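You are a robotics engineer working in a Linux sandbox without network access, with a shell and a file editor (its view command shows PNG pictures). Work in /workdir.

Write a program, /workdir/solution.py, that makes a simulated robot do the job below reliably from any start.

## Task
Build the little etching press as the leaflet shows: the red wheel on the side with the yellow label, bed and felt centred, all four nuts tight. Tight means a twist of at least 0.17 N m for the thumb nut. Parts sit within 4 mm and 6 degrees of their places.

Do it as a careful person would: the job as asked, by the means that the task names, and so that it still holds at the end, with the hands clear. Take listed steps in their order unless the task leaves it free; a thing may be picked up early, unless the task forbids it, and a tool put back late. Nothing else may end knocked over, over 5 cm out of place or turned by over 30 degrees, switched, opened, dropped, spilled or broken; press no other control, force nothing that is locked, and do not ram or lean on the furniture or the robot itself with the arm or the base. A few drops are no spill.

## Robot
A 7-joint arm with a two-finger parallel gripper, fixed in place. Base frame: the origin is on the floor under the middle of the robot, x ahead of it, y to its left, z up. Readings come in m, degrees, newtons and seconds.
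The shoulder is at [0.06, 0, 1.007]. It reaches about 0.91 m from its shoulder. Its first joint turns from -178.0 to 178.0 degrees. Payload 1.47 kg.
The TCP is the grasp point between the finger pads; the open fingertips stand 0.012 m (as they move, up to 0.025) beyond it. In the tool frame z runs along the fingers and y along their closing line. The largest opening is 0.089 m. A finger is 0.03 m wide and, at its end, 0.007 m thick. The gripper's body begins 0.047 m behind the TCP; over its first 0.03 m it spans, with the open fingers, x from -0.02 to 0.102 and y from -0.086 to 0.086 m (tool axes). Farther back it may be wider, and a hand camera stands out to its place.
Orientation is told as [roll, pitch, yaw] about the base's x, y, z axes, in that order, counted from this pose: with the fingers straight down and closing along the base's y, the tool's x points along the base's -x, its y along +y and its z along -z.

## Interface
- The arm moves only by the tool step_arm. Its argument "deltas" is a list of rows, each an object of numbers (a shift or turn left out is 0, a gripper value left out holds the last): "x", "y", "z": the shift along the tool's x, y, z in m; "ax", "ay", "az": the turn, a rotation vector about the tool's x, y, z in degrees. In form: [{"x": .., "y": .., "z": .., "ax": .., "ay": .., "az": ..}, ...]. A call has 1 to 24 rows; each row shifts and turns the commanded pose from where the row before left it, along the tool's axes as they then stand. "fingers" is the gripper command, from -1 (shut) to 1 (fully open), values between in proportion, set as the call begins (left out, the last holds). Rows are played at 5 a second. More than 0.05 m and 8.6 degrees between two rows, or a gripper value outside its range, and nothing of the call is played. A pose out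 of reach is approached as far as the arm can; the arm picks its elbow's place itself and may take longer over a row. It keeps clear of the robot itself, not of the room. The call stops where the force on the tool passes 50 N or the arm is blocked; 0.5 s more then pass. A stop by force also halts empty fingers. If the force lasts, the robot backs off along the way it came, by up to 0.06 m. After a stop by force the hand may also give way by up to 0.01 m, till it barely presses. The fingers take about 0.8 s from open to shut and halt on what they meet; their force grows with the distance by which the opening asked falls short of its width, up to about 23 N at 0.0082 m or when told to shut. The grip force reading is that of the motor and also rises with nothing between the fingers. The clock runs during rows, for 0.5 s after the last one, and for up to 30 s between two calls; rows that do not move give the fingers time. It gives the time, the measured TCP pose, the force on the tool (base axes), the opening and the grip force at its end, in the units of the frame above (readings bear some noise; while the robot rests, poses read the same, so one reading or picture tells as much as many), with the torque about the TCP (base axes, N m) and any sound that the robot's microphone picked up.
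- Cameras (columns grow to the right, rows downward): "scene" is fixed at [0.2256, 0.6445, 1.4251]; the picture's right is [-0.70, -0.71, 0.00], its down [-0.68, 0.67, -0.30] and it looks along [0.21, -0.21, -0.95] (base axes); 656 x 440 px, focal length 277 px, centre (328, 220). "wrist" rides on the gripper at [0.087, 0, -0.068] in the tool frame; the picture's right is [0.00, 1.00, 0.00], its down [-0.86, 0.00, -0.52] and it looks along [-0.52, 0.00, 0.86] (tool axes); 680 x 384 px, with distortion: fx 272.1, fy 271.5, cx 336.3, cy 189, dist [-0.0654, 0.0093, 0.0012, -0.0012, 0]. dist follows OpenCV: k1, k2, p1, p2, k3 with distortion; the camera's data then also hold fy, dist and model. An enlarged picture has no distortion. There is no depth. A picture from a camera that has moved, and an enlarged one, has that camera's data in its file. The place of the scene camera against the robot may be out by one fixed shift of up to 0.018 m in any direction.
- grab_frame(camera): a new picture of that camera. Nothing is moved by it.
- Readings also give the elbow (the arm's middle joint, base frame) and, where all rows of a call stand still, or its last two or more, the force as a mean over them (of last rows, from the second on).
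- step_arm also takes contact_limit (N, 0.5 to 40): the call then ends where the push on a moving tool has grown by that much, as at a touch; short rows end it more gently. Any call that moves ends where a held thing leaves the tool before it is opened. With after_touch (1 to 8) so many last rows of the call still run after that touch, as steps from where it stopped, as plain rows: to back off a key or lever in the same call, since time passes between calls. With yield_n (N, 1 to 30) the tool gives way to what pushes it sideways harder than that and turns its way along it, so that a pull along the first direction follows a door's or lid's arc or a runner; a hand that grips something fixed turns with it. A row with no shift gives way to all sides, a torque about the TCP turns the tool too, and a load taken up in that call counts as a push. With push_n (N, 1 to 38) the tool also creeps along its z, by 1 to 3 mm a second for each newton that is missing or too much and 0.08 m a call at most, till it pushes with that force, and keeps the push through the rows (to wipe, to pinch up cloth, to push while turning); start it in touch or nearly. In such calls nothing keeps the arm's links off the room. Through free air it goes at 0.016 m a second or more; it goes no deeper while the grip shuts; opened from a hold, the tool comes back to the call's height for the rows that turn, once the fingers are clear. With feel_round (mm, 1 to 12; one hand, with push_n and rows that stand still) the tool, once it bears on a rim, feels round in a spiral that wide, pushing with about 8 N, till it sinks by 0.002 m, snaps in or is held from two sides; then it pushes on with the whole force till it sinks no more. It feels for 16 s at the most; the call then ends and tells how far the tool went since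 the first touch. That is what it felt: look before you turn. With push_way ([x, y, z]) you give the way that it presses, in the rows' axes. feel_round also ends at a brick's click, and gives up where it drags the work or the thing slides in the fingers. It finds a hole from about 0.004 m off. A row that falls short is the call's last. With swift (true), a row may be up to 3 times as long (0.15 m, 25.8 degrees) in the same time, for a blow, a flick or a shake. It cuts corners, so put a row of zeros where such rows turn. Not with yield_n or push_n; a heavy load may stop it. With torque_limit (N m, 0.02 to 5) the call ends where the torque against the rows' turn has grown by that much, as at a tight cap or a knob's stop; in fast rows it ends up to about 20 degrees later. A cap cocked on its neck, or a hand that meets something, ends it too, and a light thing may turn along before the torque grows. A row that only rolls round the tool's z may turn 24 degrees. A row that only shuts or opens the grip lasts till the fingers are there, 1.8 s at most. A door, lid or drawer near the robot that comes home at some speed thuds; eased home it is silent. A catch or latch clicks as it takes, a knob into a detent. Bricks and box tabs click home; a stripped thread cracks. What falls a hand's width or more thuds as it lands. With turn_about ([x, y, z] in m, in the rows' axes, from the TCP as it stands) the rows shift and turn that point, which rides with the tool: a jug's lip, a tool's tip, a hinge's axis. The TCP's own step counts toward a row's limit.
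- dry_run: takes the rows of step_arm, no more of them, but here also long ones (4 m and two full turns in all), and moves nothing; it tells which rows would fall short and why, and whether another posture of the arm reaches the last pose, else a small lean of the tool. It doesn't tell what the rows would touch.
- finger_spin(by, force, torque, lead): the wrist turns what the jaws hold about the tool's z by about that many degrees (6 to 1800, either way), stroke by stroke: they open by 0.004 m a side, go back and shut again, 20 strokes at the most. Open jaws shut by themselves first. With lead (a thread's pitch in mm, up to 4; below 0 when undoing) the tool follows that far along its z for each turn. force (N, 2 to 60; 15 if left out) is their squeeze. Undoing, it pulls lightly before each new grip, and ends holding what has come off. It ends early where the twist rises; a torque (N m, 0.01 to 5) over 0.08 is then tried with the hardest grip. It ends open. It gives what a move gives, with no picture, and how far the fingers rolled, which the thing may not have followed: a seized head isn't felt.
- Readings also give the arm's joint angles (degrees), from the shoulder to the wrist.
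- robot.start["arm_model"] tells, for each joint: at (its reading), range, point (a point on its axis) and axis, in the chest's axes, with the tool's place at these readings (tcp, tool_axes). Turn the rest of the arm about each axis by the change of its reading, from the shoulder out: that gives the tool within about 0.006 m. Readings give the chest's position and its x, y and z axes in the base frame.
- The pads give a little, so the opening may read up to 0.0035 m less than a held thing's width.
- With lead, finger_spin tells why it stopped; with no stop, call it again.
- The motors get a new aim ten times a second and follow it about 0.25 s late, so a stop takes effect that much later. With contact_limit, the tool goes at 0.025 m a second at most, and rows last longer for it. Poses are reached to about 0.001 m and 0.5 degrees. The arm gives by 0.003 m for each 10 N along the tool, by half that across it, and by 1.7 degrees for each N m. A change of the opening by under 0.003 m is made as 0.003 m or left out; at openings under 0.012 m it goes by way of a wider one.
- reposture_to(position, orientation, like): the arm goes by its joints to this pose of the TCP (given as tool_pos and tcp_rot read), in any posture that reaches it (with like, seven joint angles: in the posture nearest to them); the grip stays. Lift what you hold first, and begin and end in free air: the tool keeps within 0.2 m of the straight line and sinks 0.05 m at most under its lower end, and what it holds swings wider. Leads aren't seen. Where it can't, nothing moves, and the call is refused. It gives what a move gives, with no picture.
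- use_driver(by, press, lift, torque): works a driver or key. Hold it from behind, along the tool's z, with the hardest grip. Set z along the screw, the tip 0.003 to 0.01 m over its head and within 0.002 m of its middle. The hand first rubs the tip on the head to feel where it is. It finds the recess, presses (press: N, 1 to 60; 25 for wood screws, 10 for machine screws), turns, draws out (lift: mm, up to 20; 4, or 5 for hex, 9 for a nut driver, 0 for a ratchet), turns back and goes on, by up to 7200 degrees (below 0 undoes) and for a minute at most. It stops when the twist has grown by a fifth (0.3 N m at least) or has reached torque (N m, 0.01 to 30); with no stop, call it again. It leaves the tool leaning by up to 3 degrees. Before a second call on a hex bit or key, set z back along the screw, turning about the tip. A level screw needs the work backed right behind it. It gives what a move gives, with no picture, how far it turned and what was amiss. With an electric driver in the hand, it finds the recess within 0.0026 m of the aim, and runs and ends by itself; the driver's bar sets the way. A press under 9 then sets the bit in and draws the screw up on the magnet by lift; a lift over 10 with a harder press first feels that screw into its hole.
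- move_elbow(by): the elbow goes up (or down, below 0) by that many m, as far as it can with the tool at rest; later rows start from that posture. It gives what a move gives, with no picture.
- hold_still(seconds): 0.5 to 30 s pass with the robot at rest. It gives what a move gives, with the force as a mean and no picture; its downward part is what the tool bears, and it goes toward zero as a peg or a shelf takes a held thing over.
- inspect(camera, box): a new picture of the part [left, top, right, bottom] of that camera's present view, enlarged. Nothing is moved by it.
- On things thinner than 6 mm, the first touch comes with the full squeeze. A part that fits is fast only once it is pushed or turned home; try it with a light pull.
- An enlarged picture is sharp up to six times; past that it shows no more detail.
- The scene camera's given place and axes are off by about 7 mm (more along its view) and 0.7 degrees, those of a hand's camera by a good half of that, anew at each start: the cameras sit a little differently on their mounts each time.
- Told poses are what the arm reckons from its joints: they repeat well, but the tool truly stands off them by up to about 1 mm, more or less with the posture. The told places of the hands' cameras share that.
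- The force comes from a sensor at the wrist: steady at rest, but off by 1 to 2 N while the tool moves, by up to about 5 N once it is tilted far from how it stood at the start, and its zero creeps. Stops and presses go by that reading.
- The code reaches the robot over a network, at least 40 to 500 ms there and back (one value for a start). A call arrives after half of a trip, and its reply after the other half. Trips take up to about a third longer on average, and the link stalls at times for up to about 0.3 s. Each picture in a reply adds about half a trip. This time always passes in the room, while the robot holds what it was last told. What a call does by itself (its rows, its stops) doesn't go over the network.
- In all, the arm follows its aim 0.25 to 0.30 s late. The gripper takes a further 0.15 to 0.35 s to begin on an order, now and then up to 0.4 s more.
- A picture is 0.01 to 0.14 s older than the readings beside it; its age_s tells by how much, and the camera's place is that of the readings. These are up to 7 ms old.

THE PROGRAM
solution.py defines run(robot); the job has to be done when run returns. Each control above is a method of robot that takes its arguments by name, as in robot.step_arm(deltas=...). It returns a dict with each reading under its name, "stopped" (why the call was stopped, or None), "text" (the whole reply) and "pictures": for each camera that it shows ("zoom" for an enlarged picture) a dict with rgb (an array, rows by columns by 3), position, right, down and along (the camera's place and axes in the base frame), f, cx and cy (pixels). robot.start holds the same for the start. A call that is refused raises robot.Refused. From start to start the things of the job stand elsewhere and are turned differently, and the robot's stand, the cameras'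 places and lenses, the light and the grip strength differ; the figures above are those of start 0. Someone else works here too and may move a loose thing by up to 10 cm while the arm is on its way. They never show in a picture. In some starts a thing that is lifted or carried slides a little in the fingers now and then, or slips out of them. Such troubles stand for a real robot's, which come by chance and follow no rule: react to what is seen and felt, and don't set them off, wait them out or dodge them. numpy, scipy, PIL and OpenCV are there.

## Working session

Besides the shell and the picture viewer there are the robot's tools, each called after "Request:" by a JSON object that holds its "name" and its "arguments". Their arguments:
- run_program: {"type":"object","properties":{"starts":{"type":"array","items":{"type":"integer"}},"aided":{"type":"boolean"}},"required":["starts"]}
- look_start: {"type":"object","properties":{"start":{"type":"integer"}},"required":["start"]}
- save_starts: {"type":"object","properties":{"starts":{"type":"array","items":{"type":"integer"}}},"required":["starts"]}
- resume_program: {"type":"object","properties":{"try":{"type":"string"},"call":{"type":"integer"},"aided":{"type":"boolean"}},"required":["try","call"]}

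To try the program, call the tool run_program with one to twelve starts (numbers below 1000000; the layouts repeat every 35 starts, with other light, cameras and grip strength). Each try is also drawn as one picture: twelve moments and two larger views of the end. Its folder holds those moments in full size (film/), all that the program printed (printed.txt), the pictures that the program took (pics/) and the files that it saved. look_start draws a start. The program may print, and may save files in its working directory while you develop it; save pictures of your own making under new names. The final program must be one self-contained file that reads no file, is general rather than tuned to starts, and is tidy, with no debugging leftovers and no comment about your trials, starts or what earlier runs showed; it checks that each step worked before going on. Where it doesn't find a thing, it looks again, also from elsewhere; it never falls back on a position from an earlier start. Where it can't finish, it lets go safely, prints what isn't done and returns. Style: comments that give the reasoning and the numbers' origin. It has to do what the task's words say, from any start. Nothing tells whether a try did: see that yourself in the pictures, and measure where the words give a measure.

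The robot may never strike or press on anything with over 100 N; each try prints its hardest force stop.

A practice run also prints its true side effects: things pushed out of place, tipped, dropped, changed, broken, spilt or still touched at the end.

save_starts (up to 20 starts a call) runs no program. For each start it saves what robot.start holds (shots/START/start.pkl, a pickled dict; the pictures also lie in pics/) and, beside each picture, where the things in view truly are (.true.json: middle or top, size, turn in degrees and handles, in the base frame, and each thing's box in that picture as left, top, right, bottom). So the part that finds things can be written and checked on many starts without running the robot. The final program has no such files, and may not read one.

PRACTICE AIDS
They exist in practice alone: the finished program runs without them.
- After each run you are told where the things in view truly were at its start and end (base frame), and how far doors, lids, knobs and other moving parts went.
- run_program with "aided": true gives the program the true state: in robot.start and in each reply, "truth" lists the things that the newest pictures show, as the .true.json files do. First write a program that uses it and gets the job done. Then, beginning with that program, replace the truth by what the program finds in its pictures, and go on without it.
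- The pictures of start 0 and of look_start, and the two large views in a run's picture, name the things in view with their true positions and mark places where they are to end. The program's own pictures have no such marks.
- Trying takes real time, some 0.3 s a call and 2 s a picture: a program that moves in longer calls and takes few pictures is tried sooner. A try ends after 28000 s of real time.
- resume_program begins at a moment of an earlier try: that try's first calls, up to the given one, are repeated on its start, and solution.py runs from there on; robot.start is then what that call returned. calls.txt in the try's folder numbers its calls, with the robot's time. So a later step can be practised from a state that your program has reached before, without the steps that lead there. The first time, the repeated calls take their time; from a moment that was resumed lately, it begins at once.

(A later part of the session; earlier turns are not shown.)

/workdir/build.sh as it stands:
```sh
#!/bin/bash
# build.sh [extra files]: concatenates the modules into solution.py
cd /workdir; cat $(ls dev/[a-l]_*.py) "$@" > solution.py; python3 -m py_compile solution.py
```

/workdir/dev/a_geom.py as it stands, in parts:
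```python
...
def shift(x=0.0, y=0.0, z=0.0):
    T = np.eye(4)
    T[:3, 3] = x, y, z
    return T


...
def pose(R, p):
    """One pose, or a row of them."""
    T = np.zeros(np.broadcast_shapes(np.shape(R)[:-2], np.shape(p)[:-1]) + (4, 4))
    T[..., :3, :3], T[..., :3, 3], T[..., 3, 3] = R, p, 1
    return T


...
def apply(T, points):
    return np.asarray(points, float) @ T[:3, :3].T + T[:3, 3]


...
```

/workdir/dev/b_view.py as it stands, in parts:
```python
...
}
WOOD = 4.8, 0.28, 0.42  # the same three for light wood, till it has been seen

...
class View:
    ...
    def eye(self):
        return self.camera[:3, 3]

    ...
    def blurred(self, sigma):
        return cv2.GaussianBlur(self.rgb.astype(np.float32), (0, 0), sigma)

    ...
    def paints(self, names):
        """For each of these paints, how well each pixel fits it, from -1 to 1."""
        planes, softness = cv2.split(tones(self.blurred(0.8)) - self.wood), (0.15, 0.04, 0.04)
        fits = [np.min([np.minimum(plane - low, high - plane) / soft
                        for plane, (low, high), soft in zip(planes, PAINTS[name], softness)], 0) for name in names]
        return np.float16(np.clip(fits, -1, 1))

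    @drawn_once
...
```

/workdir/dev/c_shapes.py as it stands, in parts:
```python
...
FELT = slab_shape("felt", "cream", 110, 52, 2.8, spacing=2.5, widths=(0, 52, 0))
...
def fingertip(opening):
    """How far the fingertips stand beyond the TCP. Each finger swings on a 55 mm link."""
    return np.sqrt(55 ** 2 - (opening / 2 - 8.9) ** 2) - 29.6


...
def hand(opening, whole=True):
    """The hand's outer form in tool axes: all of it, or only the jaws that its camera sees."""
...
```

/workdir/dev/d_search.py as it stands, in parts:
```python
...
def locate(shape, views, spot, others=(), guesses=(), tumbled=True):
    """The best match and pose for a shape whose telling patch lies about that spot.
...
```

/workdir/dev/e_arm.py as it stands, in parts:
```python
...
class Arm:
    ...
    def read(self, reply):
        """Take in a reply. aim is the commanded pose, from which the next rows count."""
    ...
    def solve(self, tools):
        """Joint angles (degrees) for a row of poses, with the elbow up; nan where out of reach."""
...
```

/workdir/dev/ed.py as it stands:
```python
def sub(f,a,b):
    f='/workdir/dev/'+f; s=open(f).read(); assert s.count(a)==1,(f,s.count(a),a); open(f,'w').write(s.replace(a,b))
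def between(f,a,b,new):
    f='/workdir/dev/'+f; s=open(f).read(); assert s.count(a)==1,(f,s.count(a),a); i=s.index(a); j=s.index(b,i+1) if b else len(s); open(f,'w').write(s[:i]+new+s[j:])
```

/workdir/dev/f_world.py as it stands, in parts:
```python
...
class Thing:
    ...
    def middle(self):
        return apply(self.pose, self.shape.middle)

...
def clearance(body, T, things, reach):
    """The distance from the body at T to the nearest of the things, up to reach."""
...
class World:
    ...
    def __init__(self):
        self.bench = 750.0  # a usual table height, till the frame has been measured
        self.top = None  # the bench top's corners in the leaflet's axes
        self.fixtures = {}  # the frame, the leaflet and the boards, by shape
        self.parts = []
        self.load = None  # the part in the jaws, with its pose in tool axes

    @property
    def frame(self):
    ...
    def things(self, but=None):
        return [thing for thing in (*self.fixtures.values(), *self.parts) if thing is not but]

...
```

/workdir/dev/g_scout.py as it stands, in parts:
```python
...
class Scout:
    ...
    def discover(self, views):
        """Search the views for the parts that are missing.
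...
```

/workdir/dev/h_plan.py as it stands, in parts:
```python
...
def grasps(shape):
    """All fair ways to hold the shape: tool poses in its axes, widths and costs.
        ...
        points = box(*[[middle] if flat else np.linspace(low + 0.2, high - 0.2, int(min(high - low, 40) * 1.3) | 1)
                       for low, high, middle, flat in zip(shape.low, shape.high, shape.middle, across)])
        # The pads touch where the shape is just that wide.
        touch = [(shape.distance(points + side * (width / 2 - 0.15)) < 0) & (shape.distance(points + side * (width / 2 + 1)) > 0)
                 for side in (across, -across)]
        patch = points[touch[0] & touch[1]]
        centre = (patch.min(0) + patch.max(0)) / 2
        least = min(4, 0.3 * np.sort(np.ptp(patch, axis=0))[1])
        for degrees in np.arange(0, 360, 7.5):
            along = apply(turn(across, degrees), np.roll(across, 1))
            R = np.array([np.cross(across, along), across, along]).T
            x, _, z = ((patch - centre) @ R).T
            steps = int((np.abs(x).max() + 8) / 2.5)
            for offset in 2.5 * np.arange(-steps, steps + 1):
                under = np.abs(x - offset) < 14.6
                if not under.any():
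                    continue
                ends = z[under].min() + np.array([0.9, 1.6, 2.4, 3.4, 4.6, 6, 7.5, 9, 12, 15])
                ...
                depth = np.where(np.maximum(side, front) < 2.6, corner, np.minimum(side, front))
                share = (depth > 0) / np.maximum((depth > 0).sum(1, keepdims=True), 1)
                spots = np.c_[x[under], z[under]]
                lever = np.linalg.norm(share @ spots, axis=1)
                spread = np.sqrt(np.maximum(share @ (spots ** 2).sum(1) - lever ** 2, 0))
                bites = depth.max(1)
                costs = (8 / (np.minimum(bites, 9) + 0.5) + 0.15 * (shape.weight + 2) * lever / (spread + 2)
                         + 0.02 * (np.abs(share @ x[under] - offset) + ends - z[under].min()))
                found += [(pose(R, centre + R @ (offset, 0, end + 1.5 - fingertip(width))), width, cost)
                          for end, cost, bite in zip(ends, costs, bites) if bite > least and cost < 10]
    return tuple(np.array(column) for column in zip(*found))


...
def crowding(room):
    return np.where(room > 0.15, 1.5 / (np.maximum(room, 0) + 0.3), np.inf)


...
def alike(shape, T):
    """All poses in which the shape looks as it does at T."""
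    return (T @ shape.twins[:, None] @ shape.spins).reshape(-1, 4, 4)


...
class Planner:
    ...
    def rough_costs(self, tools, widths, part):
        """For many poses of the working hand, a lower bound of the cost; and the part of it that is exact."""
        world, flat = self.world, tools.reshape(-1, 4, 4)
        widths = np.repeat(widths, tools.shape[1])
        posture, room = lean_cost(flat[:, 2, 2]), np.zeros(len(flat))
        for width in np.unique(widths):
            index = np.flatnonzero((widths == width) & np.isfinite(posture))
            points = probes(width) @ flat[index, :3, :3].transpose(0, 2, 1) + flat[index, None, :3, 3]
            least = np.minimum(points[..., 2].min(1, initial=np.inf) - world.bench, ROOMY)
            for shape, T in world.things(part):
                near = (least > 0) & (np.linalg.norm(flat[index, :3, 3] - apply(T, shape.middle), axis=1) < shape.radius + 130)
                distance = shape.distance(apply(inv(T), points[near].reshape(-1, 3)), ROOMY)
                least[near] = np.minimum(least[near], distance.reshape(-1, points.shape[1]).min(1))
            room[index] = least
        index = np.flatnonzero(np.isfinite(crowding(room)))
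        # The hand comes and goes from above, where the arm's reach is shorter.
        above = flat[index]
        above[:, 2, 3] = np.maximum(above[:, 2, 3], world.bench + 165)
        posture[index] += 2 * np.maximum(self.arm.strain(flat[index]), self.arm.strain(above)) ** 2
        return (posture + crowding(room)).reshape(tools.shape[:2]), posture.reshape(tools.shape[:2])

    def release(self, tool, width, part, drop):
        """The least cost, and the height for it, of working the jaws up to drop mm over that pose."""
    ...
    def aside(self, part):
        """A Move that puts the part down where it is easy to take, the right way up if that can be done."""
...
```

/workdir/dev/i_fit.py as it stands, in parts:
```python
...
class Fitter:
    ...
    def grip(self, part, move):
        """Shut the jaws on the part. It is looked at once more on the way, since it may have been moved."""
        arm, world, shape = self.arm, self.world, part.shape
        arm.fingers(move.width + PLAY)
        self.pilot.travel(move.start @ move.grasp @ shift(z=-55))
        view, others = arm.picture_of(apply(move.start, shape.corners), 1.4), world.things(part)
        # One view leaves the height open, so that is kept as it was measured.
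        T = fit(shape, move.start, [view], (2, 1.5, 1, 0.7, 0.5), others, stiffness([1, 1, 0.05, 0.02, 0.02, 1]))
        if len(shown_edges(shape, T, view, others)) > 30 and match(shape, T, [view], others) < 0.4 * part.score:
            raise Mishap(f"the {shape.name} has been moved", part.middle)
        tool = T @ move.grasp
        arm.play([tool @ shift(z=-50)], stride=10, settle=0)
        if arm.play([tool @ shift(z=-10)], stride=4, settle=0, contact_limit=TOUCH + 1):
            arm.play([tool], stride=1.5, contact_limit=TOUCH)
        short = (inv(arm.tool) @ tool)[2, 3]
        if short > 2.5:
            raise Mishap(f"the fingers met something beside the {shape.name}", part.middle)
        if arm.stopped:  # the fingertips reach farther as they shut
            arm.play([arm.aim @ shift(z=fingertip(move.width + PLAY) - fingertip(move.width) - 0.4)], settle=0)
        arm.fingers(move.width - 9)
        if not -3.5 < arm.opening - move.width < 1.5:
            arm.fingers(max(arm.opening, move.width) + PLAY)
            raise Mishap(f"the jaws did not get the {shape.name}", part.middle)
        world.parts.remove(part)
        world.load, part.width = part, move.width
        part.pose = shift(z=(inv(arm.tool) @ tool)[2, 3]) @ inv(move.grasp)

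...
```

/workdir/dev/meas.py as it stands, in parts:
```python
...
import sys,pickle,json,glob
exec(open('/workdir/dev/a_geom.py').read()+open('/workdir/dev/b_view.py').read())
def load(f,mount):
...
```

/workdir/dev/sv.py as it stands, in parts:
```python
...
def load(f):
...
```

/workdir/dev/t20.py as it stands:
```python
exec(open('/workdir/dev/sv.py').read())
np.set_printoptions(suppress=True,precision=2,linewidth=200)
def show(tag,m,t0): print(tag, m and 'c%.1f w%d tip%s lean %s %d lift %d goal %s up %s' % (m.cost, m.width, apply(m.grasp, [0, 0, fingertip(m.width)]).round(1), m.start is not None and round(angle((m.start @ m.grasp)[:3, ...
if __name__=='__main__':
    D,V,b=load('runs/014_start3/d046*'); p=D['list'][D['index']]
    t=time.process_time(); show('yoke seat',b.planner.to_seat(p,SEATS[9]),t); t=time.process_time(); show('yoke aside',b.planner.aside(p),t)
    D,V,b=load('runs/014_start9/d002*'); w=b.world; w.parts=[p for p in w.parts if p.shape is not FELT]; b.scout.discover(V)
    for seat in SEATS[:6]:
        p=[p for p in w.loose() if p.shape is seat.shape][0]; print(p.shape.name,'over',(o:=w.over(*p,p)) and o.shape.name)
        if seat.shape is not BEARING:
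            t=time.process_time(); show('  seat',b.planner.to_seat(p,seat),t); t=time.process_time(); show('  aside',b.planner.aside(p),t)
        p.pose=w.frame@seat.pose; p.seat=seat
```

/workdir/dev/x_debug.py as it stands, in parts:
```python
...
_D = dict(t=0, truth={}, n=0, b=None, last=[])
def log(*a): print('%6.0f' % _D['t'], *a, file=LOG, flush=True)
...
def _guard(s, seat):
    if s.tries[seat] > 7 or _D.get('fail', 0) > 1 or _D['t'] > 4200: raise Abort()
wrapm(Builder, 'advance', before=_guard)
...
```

```bash
cd /workdir && for s in 11 12; do grep -v survey runs/015_start$s/log.txt | sed 's/stopped in row \([0-9]*\).*F \[/STOP\1 F [/; s/M \[[^]]*\]//' | cut -c1-200 | grep -v "File\|\^\^\|^    " | head -40; done; ls runs/015_start11/*.jpg
```

```text
   110   grip 52.0 off [-0.61  0.06 -0.38] F [ 0.5 -0.1 -0.1] j [ 77.3  36.6  19.9 101.3 -16.9  44.9 -27.6]
   125   in hand [-0.1   0.07 -0.14] [-0.31 -0.33  0.11] 0.39 err [ 1.3  0.3 -0.5] true tilt 1 yaw 180.0 goal [0. 0. 0.] pic 4
   129      play 1.5  F [ 0.2  0.1 -0.3]  F[-465.1  -56.4    7.5] up[-0. -0.  1.] yaw 55.6
   129   lowered, left 0.9
   144 MISHAP in examine : the felt is not where it was
   162     missing ['felt'] pic 6
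   178 Traceback (most recent call last):
IndexError: list index out of range

   178 END cpu 99 MB 405
   111   examine felt 0.71 moved [ 0.1  0.7 -0.3] F[-262.7  163.6   16.2] up[0. 0. 1.] yaw 140.2 err [-1.8 -0.2  0.2] true tilt 0 yaw -43.0 frame [0. 0. 0.] -0.00 pic 3
   111   plan felt 2 c3.4 w52 tip[ 0.   0.  -3.5] lean 0 0 lift 6
   138   grip 52.1 off [ 0.36 -0.51 -0.16] F [-0.1  0.2  0.4] j [102.5  40.7 -13.4  92.7  11.8  48.  128. ]
   155   in hand [-0.05 -0.07  0.38] [ 0.08 -0.33  0.  ] 0.67 err [-0.9  0.5 -1.3] true tilt 1 yaw 0.0 goal [0. 0. 0.] pic 4
   160      play 1.5  F [-0.1  0.4  0.4]  F[ 368.7 -293.1    7. ] up[-0. -0.  1.] yaw -176.4
   160   lowered, left 0.9
   179   examine felt 0.76 moved [ 0.6 -0.3 -0.8] F[ 369.1 -293.1    2.1] up[ 0.  0. -1.] yaw -176.4 err [-0.2  1.1  0.3] true tilt 0 yaw 0.0 frame [0. 0. 0.] -0.00 pic 5
   179   clear away felt
   179   plan felt 4 c12.3 w52 tip[-12.    0.   -2.3] lean 22 22 lift 0
   184      play None  F [-0.2  0.   0.4]  F[ 387.9 -343.1  149.1] up[-0.14  0.35 -0.93] yaw -68.8
   198      play None  F [-0.2  0.1  0.7]  F[ 351.7 -295.    76. ] up[ 0.38  0.02 -0.92] yaw -176.4
   199      play 10  F [-0.2  0.   0.5]  F[ 353.1 -293.9   71.4] up[ 0.38  0.02 -0.92] yaw -176.4
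   202      play 4  F [-0.2  0.2  0.5]  F[ 368.  -292.9   34.6] up[ 0.38  0.02 -0.92] yaw -176.4
   204      play 1.5  F [-0.3  0.   0.5]  F[ 372.2 -293.    25.7] up[ 0.38  0.02 -0.92] yaw -176.4
   206      play None  F [-0.1 -0.5  1.9]  F[ 372.4 -293.1   26.2] up[ 0.38  0.02 -0.92] yaw -176.4
   206   grip 52.1 off [-0.37 -0.19 -0.75] F [-0.1 -0.5  1.9] j [  15.3   32.2   -5.1  118.2  -13.1    7.8 -155.8]
   208      play 4  F [-0.2  0.   0.4]  F[ 369.  -292.8   13.3] up[ 0. -0. -1.] yaw -176.5
   227      play None  F [-0.3  0.4  0.6]  F[-261.2  163.3   23.5] up[ 0.  0. -1.] yaw -40.0
   228      play None  F [-0.3  0.   0.5]  F[-261.1  163.6   25. ] up[ 0.  0. -1.] yaw -40.0
   228   in hand [-0.03 -0.06  0.43] [ 0.14 -0.29 -0.02] 0.70 err [-0.7  0.5 -0.6] true tilt 0 yaw 136.0 goal [0. 0. 0.] pic 6
   230      play None  F [-0.1  0.2  0.7]  F[-261.2  163.7   24.5] up[ 0.01  0.   -1.  ] yaw -40.0
   233      play 1.5  F [-0.4  0.4  1.6]  F[-261.1  163.5   18.7] up[ 0.01  0.   -1.  ] yaw -40.0
   233   lowered, left -1.0
   252   examine felt 0.69 moved [-0.4  0.4 -0.5] F[-262.1  163.4   16.4] up[-0.  0.  1.] yaw -40.0 err [-1.3  0.5  0.3] true tilt 0 yaw 136.0 frame [0. 0. 0.] -0.00 pic 7
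   265   examine felt 0.66 moved [0.  0.  0.1] F[-262.1  163.4   19.3] up[ 0. -0. -1.] yaw -40.0 err [-1.2  0.5  0.4] true tilt 0 yaw 136.0 frame [0. 0. 0.] -0.00 pic 8
   265   plan felt 2 None
   268 Traceback (most recent call last):
AttributeError: 'NoneType' object has no attribute 'width'

   268 END cpu 101 MB 415
runs/015_start11/o001_frame.jpg
runs/015_start11/o002_survey.jpg
runs/015_start11/o003_ex_felt.jpg
runs/015_start11/o004_hand_felt.jpg
runs/015_start11/o005_mishap.jpg
runs/015_start11/o006_update.jpg
```

```bash
cd /workdir && python3 -c "
import cv2,numpy as np
a=cv2.imread('runs/015_start11/o005_mishap.jpg'); b=cv2.imread('runs/015_start11/o006_update.jpg'); b=cv2.resize(b[:760],(1360,517))
cv2.imwrite('m.png',np.vstack([a,b]))"; grep "survey felt\|examine felt" runs/015_start11/log.txt | cut -c1-100
```

```text
    48     survey felt 0.62 [ 12. 577. 758.] up [ 0. -0. -1.]
    93   examine felt 0.67 moved [0.1 0.6 0.2] F[291.7  85.1  16.1] up[ 0. -0.  1.] yaw -171.3 err [
```

View /workdir/m.png

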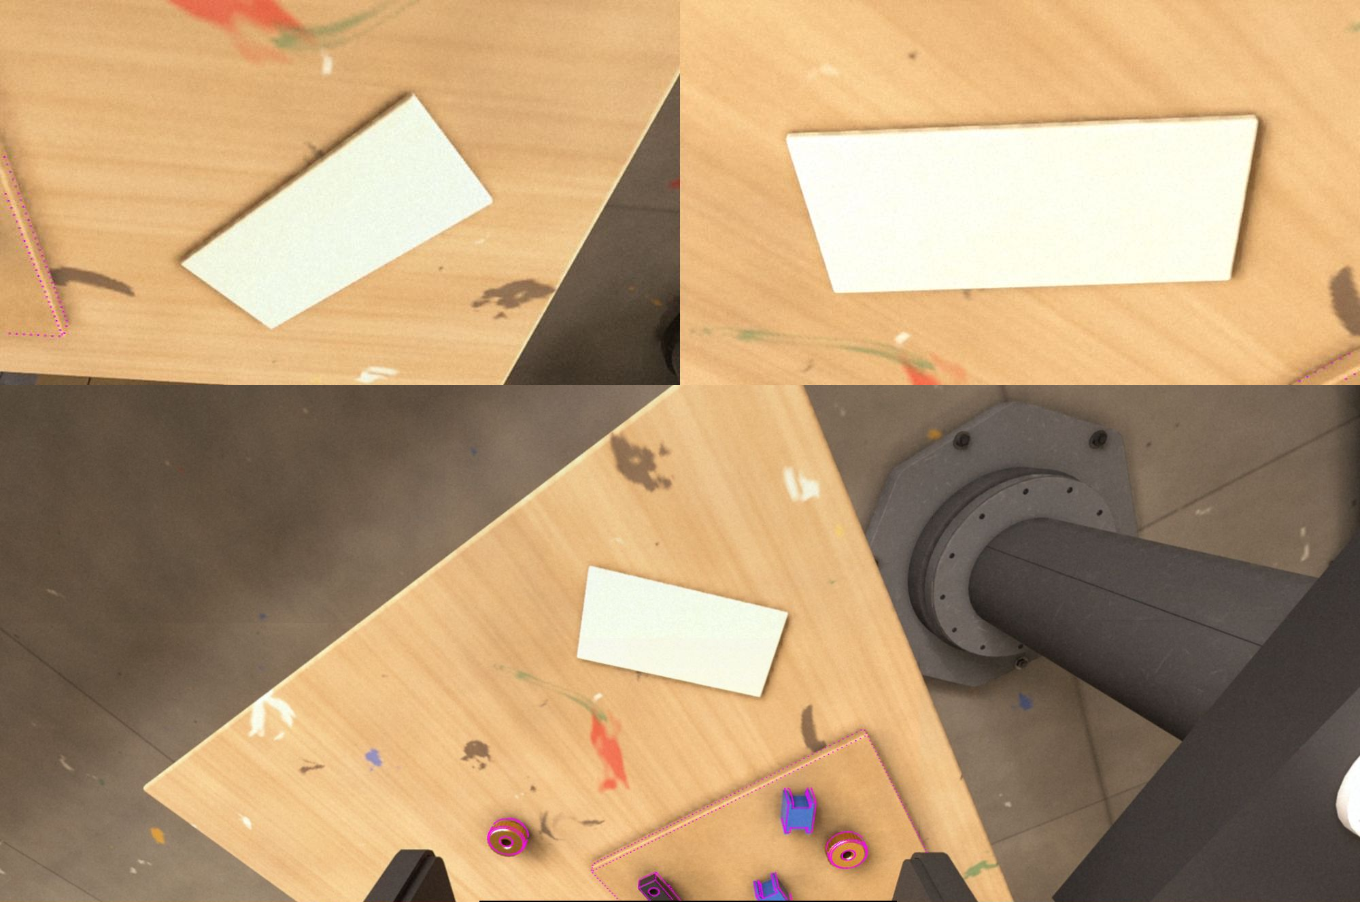

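```bash
cd /workdir && python3 - <<'E'
exec(open('dev/ed.py').read())
sub('b_view.py','''        return np.float16(np.clip(fits, -1, 1))
''','''        # What is burnt out has lost its tint, and may be any pale paint.
        burnt = (functools.reduce(np.minimum, cv2.split(self.blurred(0.8))) - 195) / 15
        return np.float16(np.clip([np.maximum(fit, burnt) if name in PALE else fit for name, fit in zip(names, fits)], -1, 1))
''')
sub('b_view.py','''WOOD = 4.8''','''PALE = "grey", "paper", "cream"
WOOD = 4.8''')
E
cat > dev/t21.py <<'E'
exec(open('/workdir/dev/t20.py').read().split("if __name__")[0])
D,V,b=load('runs/015_start11/d005*'); w=b.world
print(locate(FELT,V[2:],np.array([557,34,742.]),w.things())[0])
D,V,b=load('runs/015_start11/d006*'); w=b.world; b.scout.discover(V); print([(p.shape.name,round(p.score,2),p.middle.round()) for p in w.parts if p.shape is FELT])
D,V,b=load('runs/015_start12/d005*'); w=b.world; p=D['list'][D['index']]
tools,widths,costs=grasps(FELT); T=p.pose@tools
k=np.flatnonzero(T[:,2,2]<-0.999); k=k[np.argsort(costs[k])]
tips=np.array([apply(T[i],[0,0,fingertip(52)])[2]-w.bench for i in k]); print(sorted(set(zip(tips.round(1),costs[k].round(0))))[-12:])
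E
python3 dev/t21.py
```

```text
0.6705717685483603
[('felt', np.float64(0.67), array([558.,  34., 742.]))]
[(np.float64(-1.9), np.float64(5.0)), (np.float64(-1.9), np.float64(6.0)), (np.float64(-1.9), np.float64(7.0)), (np.float64(-1.1), np.float64(4.0)), (np.float64(-1.1), np.float64(5.0)), (np.float64(-1.1), np.float64(6.0)), (np.float64(-1.1), np.float64(7.0)), (np.float64(-1.1), np.float64(8.0)), (np.float64(-0.4), np.float64(6.0)), (np.float64(-0.4), np.float64(7.0)), (np.float64(-0.4), np.float64(8.0)), (np.float64(-0.4), np.float64(9.0))]
```

```bash
cd /workdir && cat >> dev/t21.py <<'E'
t=time.process_time(); m=b.planner.aside(p); show('aside',m,t)
goals=alike(FELT,m.goal)
for i in k[tips>-0.5][:4]:
    take,tp=b.planner.rough_costs(shift(z=1)@p.pose[None]@tools[[i],None],widths[[i]],p); put,pp=b.planner.rough_costs(shift(z=4)@goals@tools[[i],None],widths[[i]],p)
    print(apply(tools[i],[0,0,fingertip(52)]),costs[i],take,tp,put,b.planner.release(T[i],52,p,1),clearance(hand(59),tools[i],[(FELT,np.eye(4))],8),b.arm.solve(T[[i]]))
E
python3 dev/t21.py | tail -5
```

```text
aside c12.3 w52 tip[-12.    0.   -2.3] lean 22 22 lift 0 goal [ 44. 607. 760.] up [ 0.  0. -1.] 0.5s
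[0.  0.  2.6] 5.768699879930903 [[inf]] [[inf]] [[0.44  inf  inf 0.18]] (np.float64(1.7964000589342484), 1) 3.5 [[  10.86   39.07    0.     96.81    0.01   44.12 -169.17]]
[-2.5  0.   2.6] 5.813729725437539 [[inf]] [[inf]] [[0.44  inf  inf 0.18]] (np.float64(1.796423227155865), 1) 3.5 [[  10.82   39.48    0.     96.08    0.01   44.44 -169.21]]
[2.5 0.  2.6] 5.81372972543754 [[inf]] [[inf]] [[0.43  inf  inf 0.18]] (np.float64(1.7963768913532072), 1) 3.5 [[  10.91   38.66    0.     97.53    0.01   43.8  -169.12]]
[5.  0.  2.6] 5.880976533326976 [[inf]] [[inf]] [[0.43  inf  inf 0.18]] (np.float64(1.7963537244122887), 1) 3.5 [[  10.95   38.25    0.     98.25    0.01   43.49 -169.08]]
```

```bash
cd /workdir && python3 - <<'E'
exec(open('dev/ed.py').read())
sub('h_plan.py','''                found += [(pose(R, centre + R @ (offset, 0, end + 1.5 - fingertip(width))), width, cost)
                          for end, cost, bite in zip(ends, costs, bites) if bite > least and cost < 10]
''','''                found += [(pose(R * roll, centre + R @ (offset, 0, end + 1.5 - fingertip(width))), width, cost)
                          for end, cost, bite in zip(ends, costs, bites) if bite > least and cost < 10 for roll in rolls]
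''')
sub('h_plan.py','''        for degrees in np.arange(0, 360, 7.5):
            along''','''        # The hand may also be rolled by half a turn, unless spinning a round shape comes to the same.
        rolls = [(1, 1, 1), (-1, -1, 1)][:2 if shape.axis is None or across @ shape.axis else 1]
        for degrees in np.arange(0, 360, 7.5):
            along''')
E
python3 dev/t21.py | tail -5 | head -1; python3 dev/t20.py; cat dev/t10.py | head -40
```

```text
aside c7.7 w52 tip[0.  0.  2.6] lean 0 0 lift 0 goal [ 44. 607. 760.] up [ 0.  0. -1.] 0.7s
yoke seat c3.7 w72 tip[ 0.  -9.1  8.6] lean 26 15 lift 0 goal [341. 400. 841.] up [-0.  0. -1.] 1.5s
yoke aside c3.3 w72 tip[ 0.  -9.1  8.6] lean 26 15 lift 0 goal [512. 304. 765.] up [ 0.  0. -1.] 0.3s
bearing over None
bearing over None
drive roller over None
  seat c3.6 w26 tip[ 0.   0.5 -4.7] lean 17 7 lift 0 goal [330. 525. 774.] up [0. 0. 1.] 3.1s
  aside c4.0 w26 tip[ 0.  -6.1 -2.8] lean 21 21 lift 1 goal [180. 591. 779.] up [ 0.18 -0.18  0.97] 5.5s
bed over None
  seat c8.7 w54 tip[67.9  0.   1.4] lean 8 7 lift 6 goal [330. 525. 787.] up [0. 0. 1.] 4.2s
  aside c4.9 w54 tip[-8.1  0.   4. ] lean 30 29 lift 0 goal [153. 734. 758.] up [-0. -0.  1.] 0.7s
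felt over None
  seat c11.0 w52 tip[-43.9   0.   -3.7] lean 3 60 lift 6 goal [330. 525. 796.] up [-0. -0. -1.] 3.0s
  aside c7.1 w52 tip[10.3  0.  -6.4] lean 9 52 lift 4 goal [580. 124. 744.] up [ 0.  0. -1.] 1.2s
top roller over None
  seat c5.3 w26 tip[ 0.  -4.7 -2.6] lean 17 7 lift 0 goal [330. 525. 809.] up [0. 0. 1.] 2.1s
  aside c5.5 w26 tip[ 0.  -4.9 -1.4] lean 8 7 lift 1 goal [125. 615. 771.] up [-0. -0.  1.] 2.9s
exec(open('/workdir/dev/sv.py').read())
np.set_printoptions(suppress=True,precision=1,linewidth=200)
P=pickle.load(open('dev/poses.pkl','rb')); G=pickle.load(open('dev/big.pkl','rb'))
N={'drive roller':DRIVE,'press bed':BED,'felt pad':FELT,'top roller':ROLLER,'brass bearing':BEARING,'pressure block':BLOCK,'yoke bar':YOKE,'thumb nut':NUT}
class R: start=pickle.load(open('shots/0/start.pkl','rb'))
for sh in N.values():
    t0=time.time(); g=grasps(sh); print(sh.name,len(g[0]),g[2].min().round(2),round(time.time()-t0,1))
def desc(m):
    a,b=m.start@m.grasp,m.goal@m.grasp
    return 'c%.1f w%d tip%s lean %d %d lift %d'%(m.cost,m.width,apply(m.grasp,[0,0,fingertip(m.width)]),angle(a[:3,2],-Z),angle(b[:3,2],-Z),m.lift)
for s in map(int,sys.argv[1:]):
    arm=Arm(R); w=World(); pl=Planner(arm,w)
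    for sh,T in zip((FRAME,LEAFLET,ROLLER_BOARD,FITTINGS_BOARD),G[s]): w.fixtures[sh]=Thing(sh,T)
    w.bench=w.frame[2,3]; w.parts=[Thing(N[n],T) for n,T in P[s] if n in N]
    for p in w.parts:
        T=levelled(p.shape,p.pose)
        if gap(T,p.pose)[1]<4: p.pose=T
    for seat in SEATS:
        part=[p for p in w.loose() if p.shape is seat.shape][0]; t0=time.time()
        o=w.over(part.shape,part.pose,part)
        if o: print('   under',o.shape.name)
        for k in range(3):
            m=pl.to_seat(part,seat)
            if m: break
            m=pl.aside(part); print('   aside',m and desc(m),round(time.time()-t0,1))
            if not m: break
            part.pose=levelled(part.shape,m.goal); part.pose[2,3]-=apply(part.pose,part.shape.corners)[:,2].min()-apply(m.goal,part.shape.corners)[:,2].min()
        print(s,part.shape.name,m and desc(m),round(time.time()-t0,1),flush=True)
        part.pose=w.frame@seat.pose; part.seat=seat
```

```bash
cd /workdir && python3 - <<'E'
exec(open('dev/ed.py').read())
sub('f_world.py','''        self.load = None  # the part in the jaws, with its pose in tool axes
''','''        self.load = None  # the part in the jaws, with its pose in tool axes
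        self.blocked = []  # tool poses on the way to which the hand has met something unknown
''')
sub('h_plan.py','''        return (posture + crowding(room)).reshape''','''        for T in world.blocked:
            alike_turned = np.einsum("nij,ij->n", flat[:, :3, :3], T[:3, :3]) > 2.93  # within 15 degrees
            posture += 2 * (alike_turned & (np.linalg.norm(flat[:, :3, 3] - T[:3, 3], axis=1) < 25))
        return (posture + crowding(room)).reshape''')
sub('i_fit.py','''        if short > 2.5:
''','''        if short > 2.5:
            world.blocked.append(tool)
''')
sub('x_debug.py',"_D.get('fail', 0) > 1 or _D['t'] > 4200","_D.get('fail', 0) > 3 or _D['t'] > 4200")
E
./build.sh dev/x_debug.py; cat > dev/rep.sh <<'E'
#!/bin/bash
# rep.sh RUN: short report of each start of a run
for d in /workdir/runs/$1_start*; do echo "## $(basename $d): $(tail -1 $d/log.txt) | $(tail -1 $d/printed.txt | cut -c1-150)"; grep -E "MISHAP|FAILED|clear away|ABORT|Error|joints |SOUND|missing \['" $d/log.txt | cut -c1-150 | head -${2:-14}; done
E
chmod +x dev/rep.sh
```

```text
(no output)
```

Request:
{"name": "run_program", "arguments": {"starts": [2,4,5,7,8,9,16,18], "aided": true}}

```text
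start 2: the program ran to its end; ended at 2190 s after 645 calls; force stops 0; side effects: none; picture: runs/016_start2/film.png
truly, at the start (base frame, m): press frame middle [0.261, 0.361, 0.795], turned 24.0 degrees; drive roller middle [0.162, 0.448, 0.778], turned -45.0 degrees; press bed middle [0.147, 0.599, 0.76], turned -45.0 degrees; felt pad middle [0.051, 0.546, 0.758], turned -45.0 degrees; top roller middle [0.085, 0.453, 0.766], turned 130.0 degrees; brass bearing middle [0.412, 0.239, 0.756], turned -45.0 degrees; pressure block middle [0.485, 0.165, 0.756], turned -45.0 degrees; yoke bar middle [0.477, 0.269, 0.761], turned -45.0 degrees; brass bearing middle [0.448, 0.202, 0.756], turned -45.0 degrees; pressure block middle [0.538, 0.16, 0.756], turned 51.0 degrees; yoke bar middle [0.552, 0.194, 0.761], turned -45.0 degrees; thumb nut middle [0.31, 0.216, 0.747], turned 174.0 degrees; thumb nut middle [0.347, 0.246, 0.747], turned 132.0 degrees; thumb nut middle [0.414, 0.137, 0.755], turned -166.0 degrees; thumb nut middle [0.638, 0.135, 0.747], turned 43.0 degrees; fittings board middle [0.465, 0.182, 0.748], turned -45.0 degrees
truly, at the end (base frame, m): press frame middle [0.261, 0.361, 0.795], turned 24.0 degrees; drive roller middle [0.265, 0.35, 0.774], turned 24.0 degrees; press bed middle [0.261, 0.361, 0.79], turned -157.0 degrees; felt pad middle [0.263, 0.362, 0.794], turned -157.0 degrees; top roller middle [0.261, 0.361, 0.809], turned -156.0 degrees; brass bearing middle [0.276, 0.327, 0.77], turned 24.0 degrees; pressure block middle [0.246, 0.395, 0.824], turned 24.0 degrees; yoke bar middle [0.246, 0.395, 0.837], turned 24.0 degrees; pressure block middle [0.275, 0.327, 0.824], turned 24.0 degrees; yoke bar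 middle [0.276, 0.327, 0.837], turned -157.0 degrees; thumb nut middle [0.251, 0.316, 0.849], turned -129.0 degrees; thumb nut middle [0.271, 0.405, 0.849], turned 174.0 degrees; thumb nut middle [0.3, 0.338, 0.849], turned -54.0 degrees; thumb nut middle [0.221, 0.384, 0.849], turned 141.0 degrees; fittings board middle [0.465, 0.182, 0.748], turned -45.0 degrees; press leaflet middle [0.47, 0.499, 0.873], turned -44.0 degrees
Looking again: the bearing slipped from the jaws.
Looking again: the yoke bar slipped from the jaws.
The press is built.

start 4: the program ran to its end; ended at 1861 s after 567 calls; force stops 0; side effects: none; picture: runs/016_start4/film.png
truly, at the start (base frame, m): press frame middle [0.33, 0.449, 0.795], turned -51.0 degrees; drive roller middle [0.163, 0.491, 0.778], turned -44.0 degrees; press bed middle [0.146, 0.643, 0.76], turned -44.0 degrees; felt pad middle [0.051, 0.588, 0.758], turned -44.0 degrees; top roller middle [0.117, 0.524, 0.77], turned -44.0 degrees; brass bearing middle [0.439, 0.206, 0.756], turned -65.0 degrees; pressure block middle [0.579, 0.3, 0.753], turned 23.0 degrees; yoke bar middle [0.477, 0.339, 0.761], turned -45.0 degrees; brass bearing middle [0.469, 0.242, 0.756], turned -65.0 degrees; pressure block middle [0.525, 0.167, 0.756], turned 36.0 degrees; yoke bar middle [0.552, 0.264, 0.761], turned -45.0 degrees; thumb nut middle [0.364, 0.266, 0.755], turned -45.0 degrees; thumb nut middle [0.308, 0.287, 0.747], turned -158.0 degrees; thumb nut middle [0.401, 0.224, 0.755], turned -135.0 degrees; thumb nut middle [0.594, 0.154, 0.747], turned -25.0 degrees; fittings board middle [0.465, 0.252, 0.748], turned -45.0 degrees
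truly, at the end (base frame, m): press frame middle [0.33, 0.449, 0.795], turned -51.0 degrees; drive roller middle [0.322, 0.443, 0.774], turned -51.0 degrees; press bed middle [0.328, 0.45, 0.79], turned 129.0 degrees; felt pad middle [0.329, 0.45, 0.794], turned 130.0 degrees; top roller middle [0.331, 0.449, 0.809], turned -51.0 degrees; brass bearing middle [0.301, 0.426, 0.77], turned 129.0 degrees; yoke bar middle [0.357, 0.473, 0.837], turned -51.0 degrees; brass bearing middle [0.358, 0.473, 0.77], turned 129.0 degrees; pressure block middle [0.301, 0.426, 0.824], turned 129.0 degrees; yoke bar middle [0.301, 0.426, 0.837], turned -51.0 degrees; thumb nut middle [0.284, 0.447, 0.849], turned 18.0 degrees; thumb nut middle [0.375, 0.452, 0.849], turned -170.0 degrees; thumb nut middle [0.318, 0.405, 0.849], turned -74.0 degrees; thumb nut middle [0.341, 0.494, 0.849], turned 171.0 degrees; press leaflet middle [0.472, 0.566, 0.873], turned -44.0 degrees; fittings board middle [0.465, 0.252, 0.748], turned -45.0 degrees
Looking again: the jaws did not get the bearing.
The press is built.

start 5: the program ran to its end; ended at 2027 s after 599 calls; force stops 0; side effects: none; picture: runs/016_start5/film.png
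truly, at the start (base frame, m): press frame middle [0.318, 0.458, 0.795], turned -49.0 degrees; drive roller middle [0.166, 0.523, 0.778], turned -43.0 degrees; press bed middle [0.146, 0.674, 0.76], turned -43.0 degrees; felt pad middle [0.052, 0.618, 0.758], turned -43.0 degrees; top roller middle [0.061, 0.548, 0.761], turned 68.0 degrees; brass bearing middle [0.408, 0.323, 0.756], turned 146.0 degrees; pressure block middle [0.5, 0.23, 0.756], turned 143.0 degrees; yoke bar middle [0.477, 0.339, 0.761], turned -45.0 degrees; brass bearing middle [0.45, 0.294, 0.756], turned 96.0 degrees; pressure block middle [0.61, 0.227, 0.753], turned 114.0 degrees; yoke bar middle [0.552, 0.264, 0.761], turned -45.0 degrees; thumb nut middle [0.364, 0.289, 0.755], turned -11.0 degrees; thumb nut middle [0.404, 0.203, 0.755], turned -109.0 degrees; thumb nut middle [0.467, 0.199, 0.755], turned 138.0 degrees; thumb nut middle [0.548, 0.083, 0.747], turned -129.0 degrees; fittings board middle [0.465, 0.252, 0.748], turned -45.0 degrees
truly, at the end (base frame, m): press frame middle [0.318, 0.458, 0.795], turned -50.0 degrees; drive roller middle [0.308, 0.45, 0.774], turned -50.0 degrees; press bed middle [0.319, 0.458, 0.79], turned -50.0 degrees; felt pad middle [0.32, 0.457, 0.794], turned 130.0 degrees; top roller middle [0.319, 0.459, 0.809], turned -50.0 degrees; brass bearing middle [0.346, 0.482, 0.77], turned -50.0 degrees; pressure block middle [0.346, 0.482, 0.824], turned -49.0 degrees; yoke bar middle [0.346, 0.482, 0.837], turned -50.0 degrees; pressure block middle [0.29, 0.434, 0.824], turned -50.0 degrees; yoke bar middle [0.289, 0.434, 0.837], turned -49.0 degrees; thumb nut middle [0.364, 0.461, 0.849], turned 57.0 degrees; thumb nut middle [0.272,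 0.454, 0.849], turned -28.0 degrees; thumb nut middle [0.307, 0.413, 0.849], turned -150.0 degrees; thumb nut middle [0.329, 0.502, 0.849], turned -22.0 degrees; press leaflet middle [0.454, 0.581, 0.873], turned -45.0 degrees; roller board middle [0.12, 0.602, 0.756], turned -43.0 degrees
Looking again: the pressure block slipped from the jaws.
The press is built.

start 7: the program ran to its end; ended at 1696 s after 513 calls; force stops 0; side effects: none; picture: runs/016_start7/film.png
truly, at the start (base frame, m): press frame middle [0.343, 0.46, 0.795], turned -43.0 degrees; drive roller middle [0.146, 0.437, 0.759], turned 129.0 degrees; press bed middle [0.142, 0.67, 0.76], turned -44.0 degrees; felt pad middle [0.047, 0.615, 0.758], turned -44.0 degrees; top roller middle [0.113, 0.551, 0.77], turned -44.0 degrees; brass bearing middle [0.467, 0.195, 0.756], turned -76.0 degrees; pressure block middle [0.518, 0.238, 0.756], turned 140.0 degrees; yoke bar middle [0.477, 0.339, 0.761], turned -45.0 degrees; brass bearing middle [0.479, 0.286, 0.756], turned -65.0 degrees; pressure block middle [0.677, 0.237, 0.748], turned -79.0 degrees; yoke bar middle [0.552, 0.264, 0.761], turned -45.0 degrees; thumb nut middle [0.364, 0.266, 0.755], turned -45.0 degrees; thumb nut middle [0.419, 0.212, 0.755], turned -98.0 degrees; thumb nut middle [0.349, 0.338, 0.747], turned -74.0 degrees; thumb nut middle [0.564, 0.117, 0.747], turned -42.0 degrees; press leaflet middle [0.424, 0.612, 0.873], turned -45.0 degrees
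truly, at the end (base frame, m): press frame middle [0.343, 0.46, 0.795], turned -43.0 degrees; drive roller middle [0.335, 0.45, 0.774], turned -43.0 degrees; press bed middle [0.343, 0.46, 0.79], turned 137.0 degrees; felt pad middle [0.343, 0.46, 0.794], turned -43.0 degrees; top roller middle [0.344, 0.46, 0.809], turned -43.0 degrees; pressure block middle [0.369, 0.487, 0.824], turned -43.0 degrees; yoke bar middle [0.368, 0.487, 0.837], turned -43.0 degrees; brass bearing middle [0.368, 0.487, 0.77], turned 137.0 degrees; pressure block middle [0.318, 0.432, 0.824], turned 137.0 degrees; yoke bar middle [0.319, 0.433, 0.837], turned -43.0 degrees; thumb nut middle [0.298, 0.451, 0.849], turned 5.0 degrees; thumb nut middle [0.338, 0.414, 0.849], turned -52.0 degrees; thumb nut middle [0.388, 0.468, 0.849], turned -1.0 degrees; thumb nut middle [0.349, 0.505, 0.849], turned 13.0 degrees; press leaflet middle [0.424, 0.612, 0.873], turned -45.0 degrees; fittings board middle [0.465, 0.252, 0.748], turned -45.0 degrees
The press is built.

start 8: the program ran to its end; ended at 2723 s after 864 calls; force stops 1, the hardest at 50 N; side effects: none; picture: runs/016_start8/film.png
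truly, at the start (base frame, m): press frame middle [0.226, 0.4, 0.795], turned -148.0 degrees; drive roller middle [0.13, 0.476, 0.778], turned -48.0 degrees; press bed middle [0.122, 0.628, 0.76], turned -48.0 degrees; felt pad middle [0.024, 0.579, 0.758], turned -48.0 degrees; top roller middle [0.086, 0.511, 0.77], turned -48.0 degrees; brass bearing middle [0.27, 0.26, 0.748], turned -27.0 degrees; pressure block middle [0.442, 0.213, 0.756], turned -135.0 degrees; yoke bar middle [0.441, 0.304, 0.761], turned -45.0 degrees; brass bearing middle [0.496, 0.206, 0.756], turned -49.0 degrees; pressure block middle [0.514, 0.071, 0.748], turned 47.0 degrees; yoke bar middle [0.516, 0.229, 0.761], turned -45.0 degrees; thumb nut middle [0.328, 0.231, 0.755], turned -45.0 degrees; thumb nut middle [0.337, 0.306, 0.752], turned -132.0 degrees; thumb nut middle [0.385, 0.202, 0.755], turned -141.0 degrees; thumb nut middle [0.549, 0.11, 0.747], turned -144.0 degrees; press leaflet middle [0.418, 0.546, 0.873], turned -45.0 degrees
truly, at the end (base frame, m): press frame middle [0.226, 0.4, 0.795], turned -148.0 degrees; drive roller middle [0.22, 0.41, 0.774], turned -148.0 degrees; press bed middle [0.226, 0.4, 0.79], turned 32.0 degrees; felt pad middle [0.225, 0.399, 0.794], turned -148.0 degrees; top roller middle [0.226, 0.401, 0.809], turned 32.0 degrees; brass bearing middle [0.246, 0.369, 0.77], turned 32.0 degrees; pressure block middle [0.246, 0.369, 0.824], turned -148.0 degrees; yoke bar middle [0.246, 0.369, 0.837], turned 32.0 degrees; brass bearing middle [0.207, 0.432, 0.77], turned -147.0 degrees; pressure block middle [0.207, 0.432, 0.824], turned 32.0 degrees; yoke bar middle [0.206, 0.431, 0.837], turned 31.0 degrees; thumb nut middle [0.223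, 0.355, 0.849], turned 29.0 degrees; thumb nut middle [0.337, 0.306, 0.752], turned -132.0 degrees; thumb nut middle [0.23, 0.446, 0.849], turned -153.0 degrees; thumb nut middle [0.184, 0.417, 0.849], turned -94.0 degrees; fittings board middle [0.429, 0.217, 0.748], turned -45.0 degrees
Looking again: the fingers met something beside the thumb nut.
Looking again: the fingers met something beside the thumb nut.
Looking again: the fingers met something beside the thumb nut.
Looking again: the fingers met something beside the thumb nut.
Looking again: what was taken for the thumb nut may be something else.
Looking again: a thumb nut is missing.
Looking again: the fingers met something beside the thumb nut.
Looking again: the fingers met something beside the thumb nut.
Looking again: the fingers met something beside the thumb nut.
Looking again: the fingers met something beside the thumb nut.

start 9: the program ran to its end; ended at 1774 s after 530 calls; force stops 0; side effects: none; picture: runs/016_start9/film.png
truly, at the start (base frame, m): press frame middle [0.329, 0.526, 0.795], turned -41.0 degrees; drive roller middle [0.171, 0.586, 0.778], turned -43.0 degrees; press bed middle [0.151, 0.737, 0.76], turned -43.0 degrees; felt pad middle [0.107, 0.634, 0.798], turned 133.0 degrees; top roller middle [0.107, 0.64, 0.761], turned -41.0 degrees; brass bearing middle [0.305, 0.366, 0.748], turned -17.0 degrees; pressure block middle [0.494, 0.295, 0.756], turned 22.0 degrees; yoke bar middle [0.477, 0.41, 0.761], turned -45.0 degrees; brass bearing middle [0.448, 0.344, 0.756], turned -45.0 degrees; pressure block middle [0.63, 0.384, 0.748], turned 87.0 degrees; yoke bar middle [0.552, 0.335, 0.761], turned -45.0 degrees; thumb nut middle [0.366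, 0.37, 0.755], turned -62.0 degrees; thumb nut middle [0.402, 0.298, 0.755], turned -45.0 degrees; thumb nut middle [0.44, 0.26, 0.755], turned -45.0 degrees; thumb nut middle [0.498, 0.218, 0.755], turned -10.0 degrees; fittings board middle [0.465, 0.323, 0.748], turned -45.0 degrees
truly, at the end (base frame, m): press frame middle [0.329, 0.526, 0.795], turned -41.0 degrees; drive roller middle [0.322, 0.518, 0.774], turned -41.0 degrees; press bed middle [0.33, 0.525, 0.79], turned 138.0 degrees; felt pad middle [0.331, 0.525, 0.794], turned 139.0 degrees; top roller middle [0.33, 0.526, 0.809], turned -41.0 degrees; brass bearing middle [0.354, 0.554, 0.77], turned 139.0 degrees; pressure block middle [0.354, 0.554, 0.824], turned -41.0 degrees; yoke bar middle [0.354, 0.553, 0.837], turned -41.0 degrees; brass bearing middle [0.305, 0.498, 0.77], turned 139.0 degrees; pressure block middle [0.305, 0.498, 0.824], turned -41.0 degrees; yoke bar middle [0.305, 0.497, 0.837], turned -42.0 degrees; thumb nut middle [0.374, 0.536, 0.849], turned 15.0 degrees; thumb nut middle [0.284, 0.516, 0.849], turned 35.0 degrees; thumb nut middle [0.325, 0.48, 0.849], turned 41.0 degrees; thumb nut middle [0.333, 0.571, 0.849], turned 61.0 degrees; fittings board middle [0.465, 0.323, 0.748], turned -45.0 degrees
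The press is built.

start 16: the program ran to its end; ended at 1820 s after 556 calls; force stops 0; side effects: none; picture: runs/016_start16/film.png
truly, at the start (base frame, m): press frame middle [0.385, 0.453, 0.795], turned -42.0 degrees; drive roller middle [0.233, 0.518, 0.778], turned -45.0 degrees; press bed middle [0.217, 0.67, 0.76], turned -45.0 degrees; felt pad middle [0.122, 0.617, 0.758], turned -45.0 degrees; top roller middle [0.187, 0.552, 0.77], turned -45.0 degrees; brass bearing middle [0.482, 0.31, 0.756], turned -45.0 degrees; pressure block middle [0.516, 0.273, 0.756], turned -161.0 degrees; yoke bar middle [0.547, 0.339, 0.761], turned -45.0 degrees; brass bearing middle [0.641, 0.301, 0.755], turned -81.0 degrees; pressure block middle [0.619, 0.128, 0.748], turned 178.0 degrees; yoke bar middle [0.622, 0.264, 0.761], turned -45.0 degrees; thumb nut middle [0.46, 0.229, 0.755], turned 100.0 degrees; thumb nut middle [0.401, 0.314, 0.747], turned 111.0 degrees; thumb nut middle [0.511, 0.189, 0.755], turned -45.0 degrees; thumb nut middle [0.731, 0.264, 0.747], turned -42.0 degrees; roller board middle [0.189, 0.599, 0.756], turned -45.0 degrees
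truly, at the end (base frame, m): press frame middle [0.385, 0.453, 0.795], turned -42.0 degrees; drive roller middle [0.378, 0.445, 0.774], turned -42.0 degrees; press bed middle [0.385, 0.453, 0.79], turned -42.0 degrees; felt pad middle [0.386, 0.453, 0.794], turned 138.0 degrees; top roller middle [0.385, 0.453, 0.809], turned -42.0 degrees; brass bearing middle [0.409, 0.481, 0.77], turned 138.0 degrees; pressure block middle [0.409, 0.48, 0.824], turned 138.0 degrees; yoke bar middle [0.409, 0.481, 0.837], turned -42.0 degrees; pressure block middle [0.36, 0.426, 0.824], turned -42.0 degrees; yoke bar middle [0.361, 0.425, 0.837], turned -42.0 degrees; thumb nut middle [0.34, 0.444, 0.849], turned 161.0 degrees; thumb nut middle [0.43, 0.463, 0.849], turned -91.0 degrees; thumb nut middle [0.38, 0.408, 0.849], turned 9.0 degrees; thumb nut middle [0.389, 0.499, 0.849], turned 0.0 degrees; press leaflet middle [0.525, 0.581, 0.873], turned -45.0 degrees; roller board middle [0.189, 0.599, 0.756], turned -45.0 degrees
The press is built.

start 18: the program ran to its end; ended at 1723 s after 519 calls; force stops 0; side effects: none; picture: runs/016_start18/film.png
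truly, at the start (base frame, m): press frame middle [0.21, 0.483, 0.795], turned -131.0 degrees; drive roller middle [0.119, 0.546, 0.778], turned -48.0 degrees; press bed middle [0.112, 0.698, 0.76], turned -48.0 degrees; felt pad middle [0.014, 0.65, 0.758], turned -48.0 degrees; top roller middle [0.009, 0.588, 0.761], turned 52.0 degrees; brass bearing middle [0.373, 0.368, 0.756], turned -139.0 degrees; pressure block middle [0.45, 0.271, 0.756], turned -45.0 degrees; yoke bar middle [0.441, 0.375, 0.761], turned -45.0 degrees; brass bearing middle [0.395, 0.317, 0.756], turned -139.0 degrees; pressure block middle [0.604, 0.324, 0.748], turned 116.0 degrees; yoke bar middle [0.516, 0.3, 0.761], turned -45.0 degrees; thumb nut middle [0.337, 0.31, 0.755], turned 100.0 degrees; thumb nut middle [0.366, 0.263, 0.755], turned -45.0 degrees; thumb nut middle [0.405, 0.225, 0.755], turned -45.0 degrees; thumb nut middle [0.538, 0.143, 0.747], turned 145.0 degrees; press leaflet middle [0.419, 0.616, 0.873], turned -45.0 degrees
truly, at the end (base frame, m): press frame middle [0.21, 0.483, 0.795], turned -131.0 degrees; drive roller middle [0.202, 0.491, 0.774], turned -131.0 degrees; press bed middle [0.209, 0.483, 0.79], turned -131.0 degrees; felt pad middle [0.21, 0.483, 0.794], turned 48.0 degrees; top roller middle [0.209, 0.485, 0.809], turned -131.0 degrees; pressure block middle [0.238, 0.459, 0.824], turned 49.0 degrees; yoke bar middle [0.239, 0.459, 0.837], turned 48.0 degrees; brass bearing middle [0.183, 0.507, 0.77], turned -131.0 degrees; pressure block middle [0.182, 0.508, 0.824], turned -131.0 degrees; yoke bar middle [0.182, 0.508, 0.837], turned -131.0 degrees; thumb nut middle [0.22, 0.438, 0.849], turned -165.0 degrees; thumb nut middle [0.2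, 0.528, 0.849], turned 48.0 degrees; thumb nut middle [0.165, 0.487, 0.849], turned 44.0 degrees; thumb nut middle [0.256, 0.479, 0.849], turned 152.0 degrees; roller board middle [0.08, 0.629, 0.756], turned -48.0 degrees; press leaflet middle [0.419, 0.616, 0.873], turned -45.0 degrees
The press is built.
```

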